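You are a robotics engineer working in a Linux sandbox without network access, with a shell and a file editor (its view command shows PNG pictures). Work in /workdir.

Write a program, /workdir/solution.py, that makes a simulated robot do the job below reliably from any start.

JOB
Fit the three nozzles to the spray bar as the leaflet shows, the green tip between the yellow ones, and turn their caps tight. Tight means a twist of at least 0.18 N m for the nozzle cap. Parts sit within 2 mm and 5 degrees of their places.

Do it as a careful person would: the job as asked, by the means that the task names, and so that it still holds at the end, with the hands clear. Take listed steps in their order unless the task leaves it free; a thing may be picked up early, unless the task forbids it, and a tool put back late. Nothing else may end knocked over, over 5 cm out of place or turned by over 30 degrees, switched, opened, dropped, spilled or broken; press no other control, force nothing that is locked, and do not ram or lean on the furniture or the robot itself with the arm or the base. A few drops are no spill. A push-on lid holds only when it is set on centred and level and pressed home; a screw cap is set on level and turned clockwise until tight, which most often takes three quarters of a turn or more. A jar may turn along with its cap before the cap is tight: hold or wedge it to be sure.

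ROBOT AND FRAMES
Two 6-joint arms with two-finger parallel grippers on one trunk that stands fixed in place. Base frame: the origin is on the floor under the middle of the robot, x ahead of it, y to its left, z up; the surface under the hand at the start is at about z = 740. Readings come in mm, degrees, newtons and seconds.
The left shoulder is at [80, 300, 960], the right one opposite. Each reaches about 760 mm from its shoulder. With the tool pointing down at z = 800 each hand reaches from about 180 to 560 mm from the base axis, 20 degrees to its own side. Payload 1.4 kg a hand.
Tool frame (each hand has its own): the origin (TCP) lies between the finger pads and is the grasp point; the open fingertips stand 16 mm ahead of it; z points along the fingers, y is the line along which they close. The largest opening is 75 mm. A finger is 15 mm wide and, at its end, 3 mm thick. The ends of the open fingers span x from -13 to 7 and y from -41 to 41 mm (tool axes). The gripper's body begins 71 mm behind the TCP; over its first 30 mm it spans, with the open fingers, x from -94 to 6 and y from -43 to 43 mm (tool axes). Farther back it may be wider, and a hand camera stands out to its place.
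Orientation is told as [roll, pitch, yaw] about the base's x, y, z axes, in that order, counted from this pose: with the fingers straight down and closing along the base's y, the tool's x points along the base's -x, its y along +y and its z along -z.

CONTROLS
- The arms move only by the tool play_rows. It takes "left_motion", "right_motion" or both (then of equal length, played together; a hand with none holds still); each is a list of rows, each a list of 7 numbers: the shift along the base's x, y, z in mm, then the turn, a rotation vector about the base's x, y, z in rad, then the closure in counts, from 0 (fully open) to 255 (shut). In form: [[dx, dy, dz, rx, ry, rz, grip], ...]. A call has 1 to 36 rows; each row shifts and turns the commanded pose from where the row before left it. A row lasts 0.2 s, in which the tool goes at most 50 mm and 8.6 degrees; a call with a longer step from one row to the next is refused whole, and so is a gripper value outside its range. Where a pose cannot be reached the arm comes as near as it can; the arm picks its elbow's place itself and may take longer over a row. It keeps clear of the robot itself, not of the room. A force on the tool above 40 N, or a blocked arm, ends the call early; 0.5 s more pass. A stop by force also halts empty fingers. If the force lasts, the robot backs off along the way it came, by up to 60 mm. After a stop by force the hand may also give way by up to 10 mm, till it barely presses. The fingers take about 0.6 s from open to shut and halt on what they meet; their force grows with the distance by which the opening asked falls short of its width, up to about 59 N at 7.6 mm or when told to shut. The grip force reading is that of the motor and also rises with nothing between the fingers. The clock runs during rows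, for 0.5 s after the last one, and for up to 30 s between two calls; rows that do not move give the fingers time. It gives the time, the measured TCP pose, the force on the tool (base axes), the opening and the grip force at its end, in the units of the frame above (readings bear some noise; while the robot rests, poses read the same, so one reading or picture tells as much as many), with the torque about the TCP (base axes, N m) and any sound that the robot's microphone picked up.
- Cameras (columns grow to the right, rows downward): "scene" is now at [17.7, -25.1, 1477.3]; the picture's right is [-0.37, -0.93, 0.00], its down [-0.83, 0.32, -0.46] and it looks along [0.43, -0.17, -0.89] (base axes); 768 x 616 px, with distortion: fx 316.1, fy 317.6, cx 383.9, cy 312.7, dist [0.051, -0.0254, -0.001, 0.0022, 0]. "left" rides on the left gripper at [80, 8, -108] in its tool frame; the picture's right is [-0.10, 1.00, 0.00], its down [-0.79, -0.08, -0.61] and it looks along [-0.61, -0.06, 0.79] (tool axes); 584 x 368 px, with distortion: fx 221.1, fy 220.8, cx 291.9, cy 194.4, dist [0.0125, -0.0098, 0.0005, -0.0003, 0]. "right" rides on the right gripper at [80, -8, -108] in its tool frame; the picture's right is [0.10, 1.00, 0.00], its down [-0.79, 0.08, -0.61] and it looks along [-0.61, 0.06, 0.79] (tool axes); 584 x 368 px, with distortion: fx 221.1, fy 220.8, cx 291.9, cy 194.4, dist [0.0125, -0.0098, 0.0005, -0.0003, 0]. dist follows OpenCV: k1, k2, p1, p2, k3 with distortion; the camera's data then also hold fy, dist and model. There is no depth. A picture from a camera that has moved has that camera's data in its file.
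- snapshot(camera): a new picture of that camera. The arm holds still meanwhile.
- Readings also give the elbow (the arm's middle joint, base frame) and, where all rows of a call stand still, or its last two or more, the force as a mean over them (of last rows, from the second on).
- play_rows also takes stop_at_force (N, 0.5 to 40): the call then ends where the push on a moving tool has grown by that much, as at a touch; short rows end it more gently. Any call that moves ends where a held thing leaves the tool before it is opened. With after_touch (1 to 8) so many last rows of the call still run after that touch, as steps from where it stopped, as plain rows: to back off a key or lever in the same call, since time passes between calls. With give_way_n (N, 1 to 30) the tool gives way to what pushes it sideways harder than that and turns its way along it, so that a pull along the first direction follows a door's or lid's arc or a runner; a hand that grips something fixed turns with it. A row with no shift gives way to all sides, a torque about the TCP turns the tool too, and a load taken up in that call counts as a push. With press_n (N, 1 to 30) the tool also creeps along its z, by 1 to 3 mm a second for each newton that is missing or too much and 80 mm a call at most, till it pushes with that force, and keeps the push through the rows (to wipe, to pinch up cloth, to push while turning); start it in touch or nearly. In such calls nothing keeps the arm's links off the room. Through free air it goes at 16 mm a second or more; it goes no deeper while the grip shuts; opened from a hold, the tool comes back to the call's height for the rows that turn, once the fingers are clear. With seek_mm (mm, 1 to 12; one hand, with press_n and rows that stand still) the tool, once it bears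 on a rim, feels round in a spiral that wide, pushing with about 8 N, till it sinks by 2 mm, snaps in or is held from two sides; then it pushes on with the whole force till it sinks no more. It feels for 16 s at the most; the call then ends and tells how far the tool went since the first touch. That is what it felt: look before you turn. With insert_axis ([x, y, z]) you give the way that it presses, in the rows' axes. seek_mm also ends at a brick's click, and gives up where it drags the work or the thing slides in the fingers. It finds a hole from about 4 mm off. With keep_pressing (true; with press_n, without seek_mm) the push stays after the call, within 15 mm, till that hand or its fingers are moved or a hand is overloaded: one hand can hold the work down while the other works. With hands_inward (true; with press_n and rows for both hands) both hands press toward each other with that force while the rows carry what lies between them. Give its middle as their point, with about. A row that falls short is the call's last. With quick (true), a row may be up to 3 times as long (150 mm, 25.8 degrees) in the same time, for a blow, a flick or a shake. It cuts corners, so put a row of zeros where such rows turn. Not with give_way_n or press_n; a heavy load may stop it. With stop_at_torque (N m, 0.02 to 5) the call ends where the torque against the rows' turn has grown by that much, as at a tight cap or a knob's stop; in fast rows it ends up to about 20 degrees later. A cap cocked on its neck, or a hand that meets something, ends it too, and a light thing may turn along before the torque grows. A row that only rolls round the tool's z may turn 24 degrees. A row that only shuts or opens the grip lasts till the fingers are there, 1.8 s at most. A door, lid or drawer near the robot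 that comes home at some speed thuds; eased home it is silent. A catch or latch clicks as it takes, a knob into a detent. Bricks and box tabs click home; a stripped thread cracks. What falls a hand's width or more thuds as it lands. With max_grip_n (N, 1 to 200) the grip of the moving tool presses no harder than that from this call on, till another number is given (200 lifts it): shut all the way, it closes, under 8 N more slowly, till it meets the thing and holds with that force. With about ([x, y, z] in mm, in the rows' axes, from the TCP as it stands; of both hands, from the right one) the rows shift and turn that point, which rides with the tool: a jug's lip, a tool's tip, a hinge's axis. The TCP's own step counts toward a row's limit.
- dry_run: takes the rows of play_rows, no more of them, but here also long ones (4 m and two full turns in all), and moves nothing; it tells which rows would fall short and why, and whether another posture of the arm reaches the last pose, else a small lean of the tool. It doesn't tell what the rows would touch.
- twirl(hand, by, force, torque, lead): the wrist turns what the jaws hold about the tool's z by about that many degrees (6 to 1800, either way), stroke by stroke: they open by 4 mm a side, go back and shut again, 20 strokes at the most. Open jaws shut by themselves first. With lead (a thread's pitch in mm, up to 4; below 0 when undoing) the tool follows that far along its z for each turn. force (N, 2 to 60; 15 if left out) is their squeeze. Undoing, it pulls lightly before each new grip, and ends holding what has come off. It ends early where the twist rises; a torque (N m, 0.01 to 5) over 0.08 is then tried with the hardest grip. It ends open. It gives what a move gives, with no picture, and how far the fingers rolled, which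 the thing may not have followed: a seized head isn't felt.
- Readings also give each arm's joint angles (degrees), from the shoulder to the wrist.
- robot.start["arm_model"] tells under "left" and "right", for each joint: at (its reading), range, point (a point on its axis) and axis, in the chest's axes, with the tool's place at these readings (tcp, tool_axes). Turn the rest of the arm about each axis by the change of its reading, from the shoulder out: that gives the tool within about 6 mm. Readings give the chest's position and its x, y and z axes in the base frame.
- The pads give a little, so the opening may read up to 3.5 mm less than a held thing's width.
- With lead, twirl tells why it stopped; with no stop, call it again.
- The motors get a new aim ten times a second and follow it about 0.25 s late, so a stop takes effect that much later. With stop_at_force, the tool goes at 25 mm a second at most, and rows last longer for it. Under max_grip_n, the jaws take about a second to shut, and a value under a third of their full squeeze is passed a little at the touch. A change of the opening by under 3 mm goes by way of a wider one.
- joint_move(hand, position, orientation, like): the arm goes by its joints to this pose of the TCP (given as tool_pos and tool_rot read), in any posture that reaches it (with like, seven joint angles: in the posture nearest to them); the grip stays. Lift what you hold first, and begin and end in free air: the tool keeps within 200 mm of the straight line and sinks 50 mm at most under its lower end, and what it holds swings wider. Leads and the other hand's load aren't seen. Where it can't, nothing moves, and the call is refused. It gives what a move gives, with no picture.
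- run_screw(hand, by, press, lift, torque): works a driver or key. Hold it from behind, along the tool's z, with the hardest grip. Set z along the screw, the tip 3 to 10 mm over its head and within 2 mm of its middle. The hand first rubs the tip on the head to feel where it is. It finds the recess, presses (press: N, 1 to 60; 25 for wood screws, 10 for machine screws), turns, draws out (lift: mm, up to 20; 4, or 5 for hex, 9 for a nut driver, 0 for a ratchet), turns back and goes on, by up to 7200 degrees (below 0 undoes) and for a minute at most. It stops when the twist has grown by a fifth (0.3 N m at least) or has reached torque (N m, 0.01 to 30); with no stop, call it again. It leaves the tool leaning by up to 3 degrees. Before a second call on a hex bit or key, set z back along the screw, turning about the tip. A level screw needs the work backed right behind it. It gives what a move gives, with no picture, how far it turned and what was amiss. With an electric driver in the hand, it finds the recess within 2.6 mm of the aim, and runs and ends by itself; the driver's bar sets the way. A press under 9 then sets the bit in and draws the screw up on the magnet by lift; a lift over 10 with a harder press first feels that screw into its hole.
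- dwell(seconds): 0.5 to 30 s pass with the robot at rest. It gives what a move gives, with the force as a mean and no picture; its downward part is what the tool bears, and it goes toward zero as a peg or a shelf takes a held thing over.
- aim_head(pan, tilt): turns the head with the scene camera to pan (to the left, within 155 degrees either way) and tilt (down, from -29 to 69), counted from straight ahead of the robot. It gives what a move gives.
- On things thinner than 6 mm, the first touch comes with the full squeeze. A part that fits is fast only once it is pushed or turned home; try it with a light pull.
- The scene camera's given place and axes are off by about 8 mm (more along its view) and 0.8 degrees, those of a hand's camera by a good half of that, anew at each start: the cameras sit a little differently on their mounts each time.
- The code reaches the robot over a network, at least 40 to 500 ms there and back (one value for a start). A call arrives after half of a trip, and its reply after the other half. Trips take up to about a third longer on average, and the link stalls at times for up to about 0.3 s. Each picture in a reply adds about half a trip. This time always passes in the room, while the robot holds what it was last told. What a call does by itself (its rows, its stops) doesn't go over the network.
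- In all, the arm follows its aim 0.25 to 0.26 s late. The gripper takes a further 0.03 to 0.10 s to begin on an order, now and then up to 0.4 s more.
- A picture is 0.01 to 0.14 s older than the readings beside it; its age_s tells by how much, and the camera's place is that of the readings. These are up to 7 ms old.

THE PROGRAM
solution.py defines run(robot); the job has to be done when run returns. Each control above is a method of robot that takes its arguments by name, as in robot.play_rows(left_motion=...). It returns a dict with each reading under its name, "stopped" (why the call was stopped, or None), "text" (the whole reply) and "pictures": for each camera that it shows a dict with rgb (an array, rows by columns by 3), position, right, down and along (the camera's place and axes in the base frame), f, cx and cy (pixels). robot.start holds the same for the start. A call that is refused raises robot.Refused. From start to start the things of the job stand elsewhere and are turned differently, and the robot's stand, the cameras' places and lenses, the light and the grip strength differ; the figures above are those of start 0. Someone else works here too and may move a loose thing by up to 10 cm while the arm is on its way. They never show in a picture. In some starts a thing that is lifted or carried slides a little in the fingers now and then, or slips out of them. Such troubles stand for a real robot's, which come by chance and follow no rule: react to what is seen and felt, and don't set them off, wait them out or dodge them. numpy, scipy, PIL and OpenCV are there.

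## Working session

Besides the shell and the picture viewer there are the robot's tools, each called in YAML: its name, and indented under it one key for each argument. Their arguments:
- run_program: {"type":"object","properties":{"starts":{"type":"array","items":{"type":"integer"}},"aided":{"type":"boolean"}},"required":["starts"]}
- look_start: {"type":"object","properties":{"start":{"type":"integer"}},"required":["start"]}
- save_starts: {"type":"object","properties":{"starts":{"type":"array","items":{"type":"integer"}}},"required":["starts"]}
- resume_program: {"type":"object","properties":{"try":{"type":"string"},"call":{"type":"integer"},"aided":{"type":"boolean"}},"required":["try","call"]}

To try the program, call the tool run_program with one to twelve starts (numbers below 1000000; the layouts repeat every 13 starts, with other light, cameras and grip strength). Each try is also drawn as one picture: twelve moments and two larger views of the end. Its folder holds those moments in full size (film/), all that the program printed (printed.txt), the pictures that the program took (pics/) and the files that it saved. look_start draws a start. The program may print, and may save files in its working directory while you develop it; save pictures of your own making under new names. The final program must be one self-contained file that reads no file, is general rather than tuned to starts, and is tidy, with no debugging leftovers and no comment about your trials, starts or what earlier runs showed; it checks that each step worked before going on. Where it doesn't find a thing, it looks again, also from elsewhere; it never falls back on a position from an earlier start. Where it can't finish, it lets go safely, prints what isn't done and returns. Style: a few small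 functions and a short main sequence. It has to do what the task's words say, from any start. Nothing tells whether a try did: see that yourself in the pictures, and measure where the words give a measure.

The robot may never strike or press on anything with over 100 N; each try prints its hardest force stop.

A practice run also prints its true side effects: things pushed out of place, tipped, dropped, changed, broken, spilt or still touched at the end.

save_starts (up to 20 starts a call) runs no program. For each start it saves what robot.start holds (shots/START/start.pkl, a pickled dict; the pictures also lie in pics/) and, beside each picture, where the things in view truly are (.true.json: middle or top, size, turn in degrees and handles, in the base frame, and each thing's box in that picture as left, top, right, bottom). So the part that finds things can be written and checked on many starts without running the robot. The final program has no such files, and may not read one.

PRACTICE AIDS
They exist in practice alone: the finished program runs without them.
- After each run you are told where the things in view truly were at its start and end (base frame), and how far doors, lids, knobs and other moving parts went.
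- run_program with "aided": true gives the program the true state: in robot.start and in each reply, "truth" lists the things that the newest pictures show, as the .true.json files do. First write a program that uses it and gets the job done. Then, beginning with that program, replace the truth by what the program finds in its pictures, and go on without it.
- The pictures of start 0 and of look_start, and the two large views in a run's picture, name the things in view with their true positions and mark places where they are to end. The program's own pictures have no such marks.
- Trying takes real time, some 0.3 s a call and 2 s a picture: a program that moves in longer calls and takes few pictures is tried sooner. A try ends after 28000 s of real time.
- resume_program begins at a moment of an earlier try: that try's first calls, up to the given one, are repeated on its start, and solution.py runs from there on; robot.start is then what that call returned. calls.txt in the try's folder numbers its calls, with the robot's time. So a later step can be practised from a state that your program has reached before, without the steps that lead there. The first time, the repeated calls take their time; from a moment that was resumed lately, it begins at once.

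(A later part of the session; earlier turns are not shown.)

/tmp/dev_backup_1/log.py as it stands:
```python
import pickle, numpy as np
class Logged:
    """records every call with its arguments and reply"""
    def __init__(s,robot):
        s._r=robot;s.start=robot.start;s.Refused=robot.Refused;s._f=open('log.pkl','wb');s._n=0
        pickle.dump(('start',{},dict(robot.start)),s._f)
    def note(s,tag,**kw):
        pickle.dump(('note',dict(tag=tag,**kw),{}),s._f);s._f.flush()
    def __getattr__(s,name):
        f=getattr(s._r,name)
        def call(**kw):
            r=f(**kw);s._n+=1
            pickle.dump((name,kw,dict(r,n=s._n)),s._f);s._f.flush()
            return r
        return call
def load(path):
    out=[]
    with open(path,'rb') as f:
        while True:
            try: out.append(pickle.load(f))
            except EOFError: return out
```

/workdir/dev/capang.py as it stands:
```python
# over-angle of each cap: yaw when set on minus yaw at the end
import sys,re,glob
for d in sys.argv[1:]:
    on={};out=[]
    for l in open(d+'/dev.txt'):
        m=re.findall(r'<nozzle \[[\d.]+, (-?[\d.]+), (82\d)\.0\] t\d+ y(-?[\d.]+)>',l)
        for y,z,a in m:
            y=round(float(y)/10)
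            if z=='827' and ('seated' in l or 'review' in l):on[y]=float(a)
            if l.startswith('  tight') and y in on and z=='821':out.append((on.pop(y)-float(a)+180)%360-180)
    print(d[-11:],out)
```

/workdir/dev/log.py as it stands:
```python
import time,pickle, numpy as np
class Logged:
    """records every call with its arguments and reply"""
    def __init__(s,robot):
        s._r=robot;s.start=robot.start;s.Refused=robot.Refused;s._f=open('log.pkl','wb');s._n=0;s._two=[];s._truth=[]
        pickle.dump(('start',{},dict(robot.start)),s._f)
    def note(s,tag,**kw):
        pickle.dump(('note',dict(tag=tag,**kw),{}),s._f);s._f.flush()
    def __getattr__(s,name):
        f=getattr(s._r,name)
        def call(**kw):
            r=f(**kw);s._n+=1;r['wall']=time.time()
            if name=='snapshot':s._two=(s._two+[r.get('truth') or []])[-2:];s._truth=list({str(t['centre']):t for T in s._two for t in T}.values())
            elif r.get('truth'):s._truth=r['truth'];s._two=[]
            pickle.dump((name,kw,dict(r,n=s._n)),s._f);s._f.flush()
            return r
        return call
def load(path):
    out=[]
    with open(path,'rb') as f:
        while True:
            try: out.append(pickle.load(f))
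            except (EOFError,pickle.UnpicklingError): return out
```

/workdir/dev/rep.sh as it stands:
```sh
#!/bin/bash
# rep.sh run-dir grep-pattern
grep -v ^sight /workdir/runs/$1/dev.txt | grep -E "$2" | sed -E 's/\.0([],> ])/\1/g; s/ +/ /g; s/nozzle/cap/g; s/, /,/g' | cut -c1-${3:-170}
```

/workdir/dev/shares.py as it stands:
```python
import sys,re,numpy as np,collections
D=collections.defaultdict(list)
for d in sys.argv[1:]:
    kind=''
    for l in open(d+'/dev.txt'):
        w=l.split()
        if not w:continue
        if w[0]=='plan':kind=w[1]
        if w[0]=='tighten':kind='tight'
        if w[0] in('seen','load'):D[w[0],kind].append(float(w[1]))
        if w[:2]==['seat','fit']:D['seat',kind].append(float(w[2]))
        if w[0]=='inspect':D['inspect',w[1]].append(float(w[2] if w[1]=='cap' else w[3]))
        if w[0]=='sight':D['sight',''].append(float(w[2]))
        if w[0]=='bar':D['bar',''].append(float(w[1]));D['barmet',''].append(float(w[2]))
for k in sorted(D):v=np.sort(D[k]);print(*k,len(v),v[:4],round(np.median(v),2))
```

run_program:
  starts: [17,38,39,40,45,46,47,48,49,44,50,41]
  aided: true

```text
start 17: the program ran to its end; ended at 1139 s after 612 calls; force stops 0; side effects: none; picture: runs/019_start17/film.png
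truly, at the start (base frame, mm): blue strainer middle [627.0, 8.0, 753.0], turned 45.0 degrees; yellow nozzle tip middle [353.0, 98.0, 757.0], turned -155.0 degrees; blue strainer middle [512.0, 285.0, 753.0], turned -42.0 degrees; green nozzle tip middle [414.0, 331.0, 749.0], turned -85.0 degrees; blue strainer middle [580.0, -37.0, 753.0], turned -22.0 degrees; yellow nozzle tip middle [360.0, 45.0, 757.0], turned -10.0 degrees; nozzle cap middle [429.0, -427.0, 748.0], turned 22.0 degrees; nozzle cap middle [369.0, -491.0, 748.0], turned 12.0 degrees; nozzle cap middle [532.0, -402.0, 748.0], turned -95.0 degrees; nozzle parts holder middle [372.0, 124.0, 749.0], turned -74.0 degrees
truly, at the end (base frame, mm): yellow nozzle tip middle [540.0, 10.0, 829.0], turned -179.0 degrees; green nozzle tip middle [540.0, -100.0, 829.0], turned -131.0 degrees; yellow nozzle tip middle [540.0, -210.0, 829.0], turned -57.0 degrees; nozzle cap middle [540.0, -100.0, 821.0], turned 45.0 degrees; nozzle cap middle [540.0, -210.0, 821.0], turned 22.0 degrees; nozzle cap middle [540.0, 10.0, 821.0], turned -76.0 degrees
All three nozzles are fitted and tight.

start 38: the program ran to its end; ended at 1405 s after 644 calls; force stops 0; side effects: none; picture: runs/019_start38/film.png
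truly, at the start (base frame, mm): blue strainer middle [486.0, -12.0, 753.0], turned -108.0 degrees; yellow nozzle tip middle [405.0, 252.0, 757.0], turned -62.0 degrees; blue strainer middle [628.0, 187.0, 753.0], turned 12.0 degrees; green nozzle tip middle [382.0, 296.0, 757.0], turned -62.0 degrees; blue strainer middle [433.0, -159.0, 753.0], turned 124.0 degrees; yellow nozzle tip middle [468.0, 37.0, 749.0], turned -102.0 degrees; nozzle cap middle [472.0, -384.0, 748.0], turned -106.0 degrees; nozzle cap middle [341.0, -353.0, 748.0], turned 68.0 degrees; nozzle cap middle [673.0, -377.0, 748.0], turned -79.0 degrees; nozzle parts holder middle [433.0, 267.0, 749.0], turned -62.0 degrees; spray bar leaflet middle [714.0, -61.0, 873.0], turned -93.0 degrees
truly, at the end (base frame, mm): yellow nozzle tip middle [540.0, 10.0, 829.0], turned -88.0 degrees; green nozzle tip middle [540.0, -100.0, 829.0], turned -106.0 degrees; yellow nozzle tip middle [540.0, -210.0, 829.0], turned -128.0 degrees; nozzle cap middle [540.0, -210.0, 821.0], turned -101.0 degrees; nozzle cap middle [540.0, 10.0, 821.0], turned 79.0 degrees; nozzle cap middle [540.0, -100.0, 821.0], turned -75.0 degrees; nozzle parts holder middle [433.0, 267.0, 749.0], turned -62.0 degrees
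Setback: the green tip is no longer where it was
All three nozzles are fitted and tight.

start 39: the program ran to its end; ended at 1313 s after 719 calls; force stops 0; side effects: none; picture: runs/019_start39/film.png
truly, at the start (base frame, mm): blue strainer middle [463.0, -225.0, 753.0], turned 108.0 degrees; yellow nozzle tip middle [541.0, 189.0, 757.0], turned -117.0 degrees; blue strainer middle [420.0, 83.0, 753.0], turned -30.0 degrees; green nozzle tip middle [564.0, 233.0, 757.0], turned -117.0 degrees; blue strainer middle [508.0, -155.0, 753.0], turned 126.0 degrees; yellow nozzle tip middle [492.0, 7.0, 749.0], turned 126.0 degrees; nozzle cap middle [428.0, -500.0, 748.0], turned 152.0 degrees; nozzle cap middle [443.0, -436.0, 748.0], turned -113.0 degrees; nozzle cap middle [619.0, -462.0, 748.0], turned -97.0 degrees; nozzle parts holder middle [570.0, 174.0, 749.0], turned -117.0 degrees
truly, at the end (base frame, mm): yellow nozzle tip middle [540.0, -90.0, 829.0], turned -136.0 degrees; green nozzle tip middle [540.0, -200.0, 829.0], turned -167.0 degrees; yellow nozzle tip middle [540.0, -310.0, 829.0], turned 88.0 degrees; nozzle cap middle [540.0, -310.0, 821.0], turned 162.0 degrees; nozzle cap middle [540.0, -90.0, 821.0], turned -88.0 degrees; nozzle cap middle [540.0, -200.0, 821.0], turned -91.0 degrees
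Setback: the left arm does not reach
All three nozzles are fitted and tight.

start 40: the program ran to its end; ended at 1455 s after 719 calls; force stops 0; side effects: none; picture: runs/019_start40/film.png
truly, at the start (base frame, mm): blue strainer middle [689.0, 301.0, 753.0], turned 129.0 degrees; yellow nozzle tip middle [461.0, 157.0, 747.0], turned -179.0 degrees; blue strainer middle [380.0, 144.0, 753.0], turned 99.0 degrees; green nozzle tip middle [458.0, 305.0, 757.0], turned -92.0 degrees; blue strainer middle [359.0, -10.0, 753.0], turned -107.0 degrees; yellow nozzle tip middle [492.0, 136.0, 749.0], turned -103.0 degrees; nozzle cap middle [371.0, -334.0, 748.0], turned -83.0 degrees; nozzle cap middle [511.0, -586.0, 748.0], turned 126.0 degrees; nozzle cap middle [458.0, -293.0, 748.0], turned 6.0 degrees; nozzle parts holder middle [488.0, 254.0, 749.0], turned -92.0 degrees
truly, at the end (base frame, mm): yellow nozzle tip middle [540.0, -210.0, 829.0], turned 179.0 degrees; green nozzle tip middle [540.0, -100.0, 829.0], turned -131.0 degrees; yellow nozzle tip middle [540.0, 10.0, 829.0], turned -118.0 degrees; nozzle cap middle [540.0, -100.0, 821.0], turned -81.0 degrees; nozzle cap middle [540.0, -210.0, 821.0], turned 140.0 degrees; nozzle cap middle [540.0, 10.0, 821.0], turned 13.0 degrees; nozzle parts holder middle [488.0, 254.0, 749.0], turned -92.0 degrees
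Setback: the left arm did not get there: stopped in row 8 (left hand): the held thing left the tool; the commanded pose is now the measured one
All three nozzles are fitted and tight.

start 45: the program ran to its end; ended at 1414 s after 647 calls; force stops 0; side effects: none; picture: runs/019_start45/film.png
truly, at the start (base frame, mm): blue strainer middle [502.0, -27.0, 753.0], turned -96.0 degrees; yellow nozzle tip middle [536.0, 252.0, 757.0], turned -99.0 degrees; blue strainer middle [453.0, -155.0, 753.0], turned -83.0 degrees; green nozzle tip middle [382.0, 313.0, 749.0], turned 74.0 degrees; blue strainer middle [454.0, 277.0, 753.0], turned 95.0 degrees; yellow nozzle tip middle [331.0, 74.0, 749.0], turned -35.0 degrees; nozzle cap middle [369.0, -235.0, 748.0], turned -18.0 degrees; nozzle cap middle [631.0, -482.0, 748.0], turned 8.0 degrees; nozzle cap middle [623.0, -256.0, 748.0], turned -31.0 degrees; nozzle parts holder middle [568.0, 247.0, 749.0], turned -99.0 degrees
truly, at the end (base frame, mm): yellow nozzle tip middle [540.0, 10.0, 829.0], turned -125.0 degrees; green nozzle tip middle [540.0, -100.0, 829.0], turned 36.0 degrees; yellow nozzle tip middle [540.0, -210.0, 829.0], turned -81.0 degrees; nozzle cap middle [540.0, 10.0, 821.0], turned -19.0 degrees; nozzle cap middle [540.0, -210.0, 821.0], turned 12.0 degrees; nozzle cap middle [540.0, -100.0, 821.0], turned -53.0 degrees
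Setback: the cap is no longer where it was
All three nozzles are fitted and tight.

start 46: the program ran to its end; ended at 1186 s after 628 calls; force stops 0; side effects: none; picture: runs/019_start46/film.png
truly, at the start (base frame, mm): blue strainer middle [383.0, 17.0, 753.0], turned 43.0 degrees; yellow nozzle tip middle [535.0, 341.0, 757.0], turned -108.0 degrees; blue strainer middle [311.0, 232.0, 753.0], turned 171.0 degrees; green nozzle tip middle [340.0, 363.0, 749.0], turned -122.0 degrees; blue strainer middle [480.0, -111.0, 753.0], turned -86.0 degrees; yellow nozzle tip middle [520.0, 294.0, 757.0], turned -108.0 degrees; nozzle cap middle [471.0, -285.0, 748.0], turned -101.0 degrees; nozzle cap middle [558.0, -468.0, 748.0], turned -99.0 degrees; nozzle cap middle [436.0, -378.0, 748.0], turned -116.0 degrees; nozzle parts holder middle [566.0, 331.0, 749.0], turned -108.0 degrees
truly, at the end (base frame, mm): yellow nozzle tip middle [540.0, 60.0, 829.0], turned -140.0 degrees; green nozzle tip middle [540.0, -50.0, 829.0], turned -177.0 degrees; yellow nozzle tip middle [540.0, -160.0, 829.0], turned -154.0 degrees; nozzle cap middle [540.0, 60.0, 821.0], turned -89.0 degrees; nozzle cap middle [540.0, -160.0, 821.0], turned -88.0 degrees; nozzle cap middle [540.0, -50.0, 821.0], turned -97.0 degrees; nozzle parts holder middle [566.0, 331.0, 749.0], turned -108.0 degrees
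Setback: the cap is no longer where it was
All three nozzles are fitted and tight.

start 47: the program ran to its end; ended at 1459 s after 757 calls; force stops 2, the hardest at 40 N; side effects: none; picture: runs/019_start47/film.png
truly, at the start (base frame, mm): blue strainer middle [380.0, 6.0, 753.0], turned 0.0 degrees; yellow nozzle tip middle [463.0, 185.0, 757.0], turned -90.0 degrees; blue strainer middle [472.0, -112.0, 753.0], turned -83.0 degrees; green nozzle tip middle [474.0, 322.0, 749.0], turned -33.0 degrees; blue strainer middle [511.0, -74.0, 753.0], turned 28.0 degrees; yellow nozzle tip middle [343.0, -2.0, 749.0], turned -65.0 degrees; nozzle cap middle [497.0, -350.0, 748.0], turned -114.0 degrees; nozzle cap middle [481.0, -543.0, 748.0], turned 155.0 degrees; nozzle cap middle [550.0, -428.0, 748.0], turned -108.0 degrees; nozzle parts holder middle [495.0, 185.0, 749.0], turned -90.0 degrees
truly, at the end (base frame, mm): blue strainer middle [540.0, -40.0, 806.0], turned -9.0 degrees; yellow nozzle tip middle [463.0, 185.0, 757.0], turned -90.0 degrees; blue strainer middle [540.0, -260.0, 806.0], turned -112.0 degrees; green nozzle tip middle [474.0, 322.0, 749.0], turned -33.0 degrees; blue strainer middle [511.0, -74.0, 753.0], turned 28.0 degrees; yellow nozzle tip middle [343.0, -2.0, 749.0], turned -65.0 degrees; nozzle cap middle [497.0, -350.0, 748.0], turned -114.0 degrees; nozzle cap middle [481.0, -543.0, 748.0], turned 155.0 degrees; nozzle cap middle [550.0, -428.0, 748.0], turned -108.0 degrees
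Setback: the right arm did not get there: stopped in row 4 (right hand): the force on the tool passed its limit at 40 N (the readings are from after the stop); the commanded pose is now the measured one
Setback: the right arm did not get there: it fell short
Setback: the right arm did not get there: it fell short
Setback: the fingers missed the blue strainer
Setback: the blue strainer is no longer where it was
Setback: the blue strainer is no longer where it was
Setback: the fingers missed the blue strainer
Setback: the fingers missed the blue strainer
Setback: the right arm did not get there: it fell short
Setback: the blue strainer is not in the hand as it was picked
Setback: the right arm did not get there: it fell short
Setback: the fingers missed the blue strainer
Setback: the fingers missed the blue strainer
Setback: the right arm did not get there: it fell short
Setback: the right arm did not get there: it fell short
Setback: the fingers missed the blue strainer
Setback: the fingers missed the blue strainer
Setback: the fingers missed the blue strainer
Setback: the right arm did not get there: it fell short
Setback: the fingers missed the blue strainer
Not done: fit the middle blue strainer, fit the left yellow tip, fit the middle green tip, fit the right yellow tip, fit the left cap, fit the middle cap, fit the right cap, tighten the left cap, tighten the middle cap, tighten the right cap

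start 48: the program ran to its end; ended at 1161 s after 654 calls; force stops 0; side effects: none; picture: runs/019_start48/film.png
truly, at the start (base frame, mm): blue strainer middle [471.0, 191.0, 753.0], turned -128.0 degrees; yellow nozzle tip middle [527.0, 338.0, 757.0], turned -118.0 degrees; blue strainer middle [492.0, 74.0, 753.0], turned -143.0 degrees; green nozzle tip middle [450.0, 455.0, 749.0], turned -125.0 degrees; blue strainer middle [433.0, 225.0, 753.0], turned -175.0 degrees; yellow nozzle tip middle [504.0, 293.0, 757.0], turned -118.0 degrees; nozzle cap middle [362.0, -269.0, 748.0], turned -112.0 degrees; nozzle cap middle [560.0, -416.0, 748.0], turned 70.0 degrees; nozzle cap middle [496.0, -239.0, 748.0], turned 177.0 degrees; nozzle parts holder middle [555.0, 323.0, 749.0], turned -118.0 degrees
truly, at the end (base frame, mm): yellow nozzle tip middle [540.0, 109.0, 829.0], turned -149.0 degrees; green nozzle tip middle [540.0, -1.0, 829.0], turned -178.0 degrees; yellow nozzle tip middle [540.0, -110.0, 829.0], turned -157.0 degrees; nozzle cap middle [540.0, 0.0, 821.0], turned -116.0 degrees; nozzle cap middle [540.0, -110.0, 821.0], turned 78.0 degrees; nozzle cap middle [540.0, 110.0, 821.0], turned -159.0 degrees; nozzle parts holder middle [555.0, 323.0, 749.0], turned -118.0 degrees
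All three nozzles are fitted and tight.

start 49: the program ran to its end; ended at 1282 s after 669 calls; force stops 0; side effects: none; picture: runs/019_start49/film.png
truly, at the start (base frame, mm): blue strainer middle [437.0, 244.0, 753.0], turned 50.0 degrees; yellow nozzle tip middle [493.0, 358.0, 757.0], turned -92.0 degrees; blue strainer middle [468.0, 72.0, 753.0], turned 12.0 degrees; green nozzle tip middle [519.0, 463.0, 747.0], turned -36.0 degrees; blue strainer middle [501.0, 130.0, 753.0], turned 17.0 degrees; yellow nozzle tip middle [375.0, 170.0, 749.0], turned 60.0 degrees; nozzle cap middle [417.0, -171.0, 748.0], turned 51.0 degrees; nozzle cap middle [465.0, -353.0, 748.0], turned 67.0 degrees; nozzle cap middle [637.0, -306.0, 748.0], turned 26.0 degrees; nozzle parts holder middle [525.0, 357.0, 749.0], turned -92.0 degrees
truly, at the end (base frame, mm): yellow nozzle tip middle [540.0, 110.0, 829.0], turned -121.0 degrees; green nozzle tip middle [540.0, -1.0, 829.0], turned -39.0 degrees; yellow nozzle tip middle [540.0, -110.0, 829.0], turned 15.0 degrees; nozzle cap middle [417.0, -171.0, 748.0], turned 51.0 degrees; nozzle cap middle [465.0, -353.0, 748.0], turned 67.0 degrees; nozzle cap middle [637.0, -306.0, 748.0], turned 26.0 degrees; nozzle parts holder middle [525.0, 357.0, 749.0], turned -92.0 degrees
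Setback: the yellow tip does not sit in its socket
Setback: the left arm did not get there: it fell short
Setback: the left arm did not get there: stopped in row 5 (left hand): the held thing left the tool; the commanded pose is now the measured one
Setback: the left arm did not get there: it fell short
Setback: the left arm did not get there: it fell short
Setback: the yellow tip is no longer where it was
Setback: the green tip does not sit in its socket
Setback: the yellow tip is no longer where it was
Setback: the yellow tip is no longer where it was
Setback: the yellow tip does not go in
Setback: the yellow tip is no longer where it was
Setback: the yellow tip is no longer where it was
Setback: the yellow tip is no longer where it was
Setback: the yellow tip is no longer where it was
Setback: the yellow tip is no longer where it was
Setback: the yellow tip is no longer where it was
Setback: the yellow tip is no longer where it was
Setback: the yellow tip is no longer where it was
Setback: the yellow tip is no longer where it was
Setback: the yellow tip is no longer where it was
Not done: fit the left yellow tip, fit the left cap, fit the middle cap, fit the right cap, tighten the left cap, tighten the middle cap, tighten the right cap

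start 44: the program ran to its end; ended at 1283 s after 638 calls; force stops 0; side effects: none; picture: runs/019_start44/film.png
truly, at the start (base frame, mm): blue strainer middle [507.0, 160.0, 759.0], turned -177.0 degrees; yellow nozzle tip middle [362.0, 246.0, 757.0], turned -87.0 degrees; blue strainer middle [400.0, 111.0, 753.0], turned 164.0 degrees; green nozzle tip middle [363.0, 444.0, 749.0], turned 89.0 degrees; blue strainer middle [506.0, 47.0, 753.0], turned -171.0 degrees; yellow nozzle tip middle [349.0, 186.0, 759.0], turned 60.0 degrees; nozzle cap middle [377.0, -248.0, 748.0], turned -15.0 degrees; nozzle cap middle [385.0, -381.0, 748.0], turned 27.0 degrees; nozzle cap middle [452.0, -195.0, 748.0], turned 18.0 degrees; nozzle parts holder middle [394.0, 248.0, 749.0], turned -87.0 degrees; spray bar leaflet middle [715.0, -102.0, 873.0], turned -84.0 degrees
truly, at the end (base frame, mm): yellow nozzle tip middle [540.0, 110.0, 829.0], turned -103.0 degrees; green nozzle tip middle [540.0, 0.0, 829.0], turned 35.0 degrees; yellow nozzle tip middle [540.0, -110.0, 829.0], turned 20.0 degrees; nozzle cap middle [540.0, 0.0, 821.0], turned -18.0 degrees; nozzle cap middle [540.0, -110.0, 821.0], turned 36.0 degrees; nozzle cap middle [540.0, 110.0, 821.0], turned 28.0 degrees; nozzle parts holder middle [394.0, 248.0, 749.0], turned -87.0 degrees
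All three nozzles are fitted and tight.

start 50: the program ran to its end; ended at 2386 s after 1157 calls; force stops 0; side effects: none; picture: runs/019_start50/film.png
truly, at the start (base frame, mm): blue strainer middle [501.0, 44.0, 753.0], turned -38.0 degrees; yellow nozzle tip middle [534.0, 424.0, 757.0], turned -105.0 degrees; blue strainer middle [436.0, 89.0, 753.0], turned 71.0 degrees; green nozzle tip middle [544.0, 529.0, 747.0], turned -6.0 degrees; blue strainer middle [607.0, 161.0, 753.0], turned 46.0 degrees; yellow nozzle tip middle [505.0, 358.0, 757.0], turned -81.0 degrees; nozzle cap middle [481.0, -109.0, 748.0], turned -104.0 degrees; nozzle cap middle [497.0, -249.0, 748.0], turned -119.0 degrees; nozzle cap middle [629.0, -211.0, 748.0], turned 176.0 degrees; nozzle parts holder middle [565.0, 416.0, 749.0], turned -105.0 degrees
truly, at the end (base frame, mm): yellow nozzle tip middle [540.0, 210.0, 829.0], turned -144.0 degrees; green nozzle tip middle [540.0, 100.0, 829.0], turned -135.0 degrees; yellow nozzle tip middle [540.0, -10.0, 829.0], turned -116.0 degrees; nozzle cap middle [540.0, 210.0, 821.0], turned -86.0 degrees; nozzle cap middle [540.0, -10.0, 821.0], turned -122.0 degrees; nozzle cap middle [540.0, 100.0, 821.0], turned -160.0 degrees; nozzle parts holder middle [565.0, 416.0, 749.0], turned -105.0 degrees
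Setback: the yellow tip is no longer where it was
Setback: the yellow tip is no longer where it was
Setback: the yellow tip is no longer where it was
Setback: the left arm did not get there: it fell short
All three nozzles are fitted and tight.

start 41: the program ran to its end; ended at 1573 s after 763 calls; force stops 0; side effects: none; picture: runs/019_start41/film.png
truly, at the start (base frame, mm): blue strainer middle [480.0, 185.0, 753.0], turned -137.0 degrees; yellow nozzle tip middle [581.0, 293.0, 757.0], turned -62.0 degrees; blue strainer middle [663.0, 396.0, 747.0], turned 124.0 degrees; green nozzle tip middle [397.0, 308.0, 749.0], turned 110.0 degrees; blue strainer middle [444.0, 138.0, 753.0], turned 169.0 degrees; yellow nozzle tip middle [604.0, 249.0, 757.0], turned -62.0 degrees; nozzle cap middle [384.0, -278.0, 748.0], turned -95.0 degrees; nozzle cap middle [442.0, -409.0, 748.0], turned -5.0 degrees; nozzle cap middle [470.0, -251.0, 748.0], turned -108.0 degrees; spray bar leaflet middle [716.0, -133.0, 873.0], turned -97.0 degrees
truly, at the end (base frame, mm): yellow nozzle tip middle [540.0, 60.0, 829.0], turned -94.0 degrees; green nozzle tip middle [540.0, -50.0, 829.0], turned 65.0 degrees; yellow nozzle tip middle [540.0, -160.0, 829.0], turned -106.0 degrees; nozzle cap middle [540.0, -50.0, 821.0], turned -97.0 degrees; nozzle cap middle [540.0, -160.0, 821.0], turned -1.0 degrees; nozzle cap middle [540.0, 60.0, 821.0], turned -105.0 degrees; nozzle parts holder middle [608.0, 309.0, 749.0], turned -62.0 degrees
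Setback: the yellow tip is no longer where it was
Setback: the yellow tip does not go in
All three nozzles are fitted and tight.
```

```bash
cd /workdir/dev; python3 capang.py ../runs/019_* | cut -c5- | tr '\n' ' '; echo; python3 events.py ../runs/019_* | cut -c5-420; python3 shares.py ../runs/019_* | grep -E "bar|seat"
```

```text
start17 [26.0, 23.0, 27.0] start38 [28.0, 25.0, 18.0] start39 [20.0, 25.0, 27.0] start40 [24.0, 27.0, 25.0] start41 [27.0, 25.0, 26.0] start44 [21.0, 26.0, 28.0] start45 [23.0, 23.0, 24.0] start46 [26.0, 26.0, 22.0] start47 [] start48 [27.0, 25.0, 28.0] start49 [] start50 [27.0, 22.0, 26.0] 
start17 
start38 
start39 
start40 204:STOP stopped in row 8 (left hand): the held thing left the tool; the commanded pose is now the measured one; 204:yellow fell [467,157,784]>[452,61,748] t102; 205:yellow moved [452,61,748]>[488,68,748] t102
start41 
start44 
start45 
start46 385:cap moved [558,-468,748]>[534,-425,748] t0; 386:cap moved [534,-425,748]>[515,-393,749] t1; 387:cap moved [515,-393,749]>[510,-383,748] t0
start47 114:STOP stopped in row 4 (right hand): the force on the tool passed its limit at 40 N (the readings are from after the; 433:STOP stopped in row 1 (right hand): the force on the tool passed its limit at 40 N (the readings are from after the
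start48 
start49 242:STOP stopped in row 5 (left hand): the held thing left the tool; the commanded pose is now the measured one
start50 
bar  583 [0.74 0.75 0.75 0.76] 0.93
barmet  583 [28. 33. 35. 38.] 159.0
seat cap 40 [0.64 0.65 0.68 0.7 ] 0.82
seat green 12 [0.49 0.57 0.67 0.71] 0.74
seat tight 50 [0.78 0.79 0.8  0.8 ] 0.84
seat yellow 23 [0.57 0.64 0.65 0.68] 0.76
```

```bash
cd /workdir/dev; bash rep.sh 019_start47 '.' 130 | grep -v -E 'cover|bar ' | awk '/inspect blue strainer .* \[5(0|1)/{f=1} f' | head -42
```

```text
inspect blue strainer 0.92 [515.32 -77.78 753.64] [-0.02 -0. 1. ] <blue s [511,-74,753] t0 y28>
plan blue strainer [515.32 -77.78 753.64] -> 1 5.68 right 22.5 55 True
 seen 0.87 [515.69 -76.62 755.13]
 pick 15 [ 1.32 2.45 -28.5 ] [0. 0. 0.]
 seen 0.62 [514.98 -76.38 754.95]
 pick 0 [ -0.39 1.5 -18.48] [ 0.15 -0.74 2.47]
 seen 0.61 [515.64 -78.57 753.62]
 pick 0 [ -2.46 -0.33 -18.75] [ 2.22 -1.49 5.47]
 seen 0.54 [515.61 -78.6 753.57]
 pick 0 [ 0.66 0.28 -14.03] [ 1.79 -1.89 8. ]
 seen 0.49 [515.85 -78.57 753.39]
 pick 0 [ 2.47 -0.14 -10.7 ] [ 0.22 -2.48 8. ]
TROUBLE the right arm did not get there: stopped in row 4 (right hand): the force on the tool passed its limit at 40 N (the readin
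== advance call 119 wall 320 cpu 32
inspect blue strainer 0.9 [515.07 -77.2 752.62] [-0. -0.01 1. ] <blue s [511,-74,753] t0 y28>
plan blue strainer [515.07 -77.2 752.62] -> 1 6.13 right 22.5 55 True
 seen 0.96 [515.76 -77.13 754.27]
 pick 15 [ -0.55 0.49 -30.37] [0. 0. 0.]
 seen 0.6 [515.45 -76.66 754.45]
 pick 0 [ 0.95 0.26 -16.26] [-0.85 -0.11 1.08]
 seen 0.67 [515.33 -77.66 753.61]
 pick 0 [ -1.47 -0.66 -17.49] [-0.16 0.02 4.08]
TROUBLE the right arm did not get there: it fell short
== advance call 144 wall 391 cpu 43
inspect blue strainer 0.95 [ 477.57 -117.31 753.92] [-0.01 0. 1. ] <blue s [472,-112,753] t0 y-83>
plan blue strainer [ 477.57 -117.31 753.92] -> 2 1.29 right 30 35 True
 seen 0.97 [ 477.56 -116.17 752.74]
 pick 15 [ 1.11 0.42 -33.86] [0. 0. 0.]
 seen 0.84 [ 476.56 -114.68 753.4 ]
 pick 0 [ 0.44 1.91 -13.58] [-0.36 -0.32 -0.58]
 seen 0.56 [ 476.21 -114.27 753.64]
 pick 0 [-0.46 0.34 0.38] [-0.22 -0.08 -0.68]
 width 15.8 [ 7.1 0.13 15.25] <blue s [472,-112,754] t1 y-83>
== insert call 163 wall 442 cpu 51
stations 1.83 0 [ 574.74 -159.09 895.78]
 load 0.71 73 [-3.26 2.25 31.75] [-1.35 1.32] moved [-2.37 -0.36 0.7 ] <blue s [537,-258,868] t1 y-113>
 miss [ 0.26 -0.45 -0.37] <blue s [540,-263,842] t2 y-113>
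 load 0.74 78 [-0.77 -3.07 5.35] [ 0.05 -0.13] moved [-0.04 0.02 0.01] <blue s [540,-263,842] t2 y-113>
 miss [-0.29 -0.95 -1.04] <blue s [540,-262,843] t3 y-113>
 miss [-0.17 0.65 0.46] <blue s [541,-260,844] t3 y-113>
 down [0.78 0.14 7.42] <blue s [542,-260,829] t2 y-113>
 load 0.67 73 [-2.74 -0.31 4.16] [1.42 0.39] moved [-0.4 -0.15 -1.48] <blue s [538,-260,842] t3 y-113>
```

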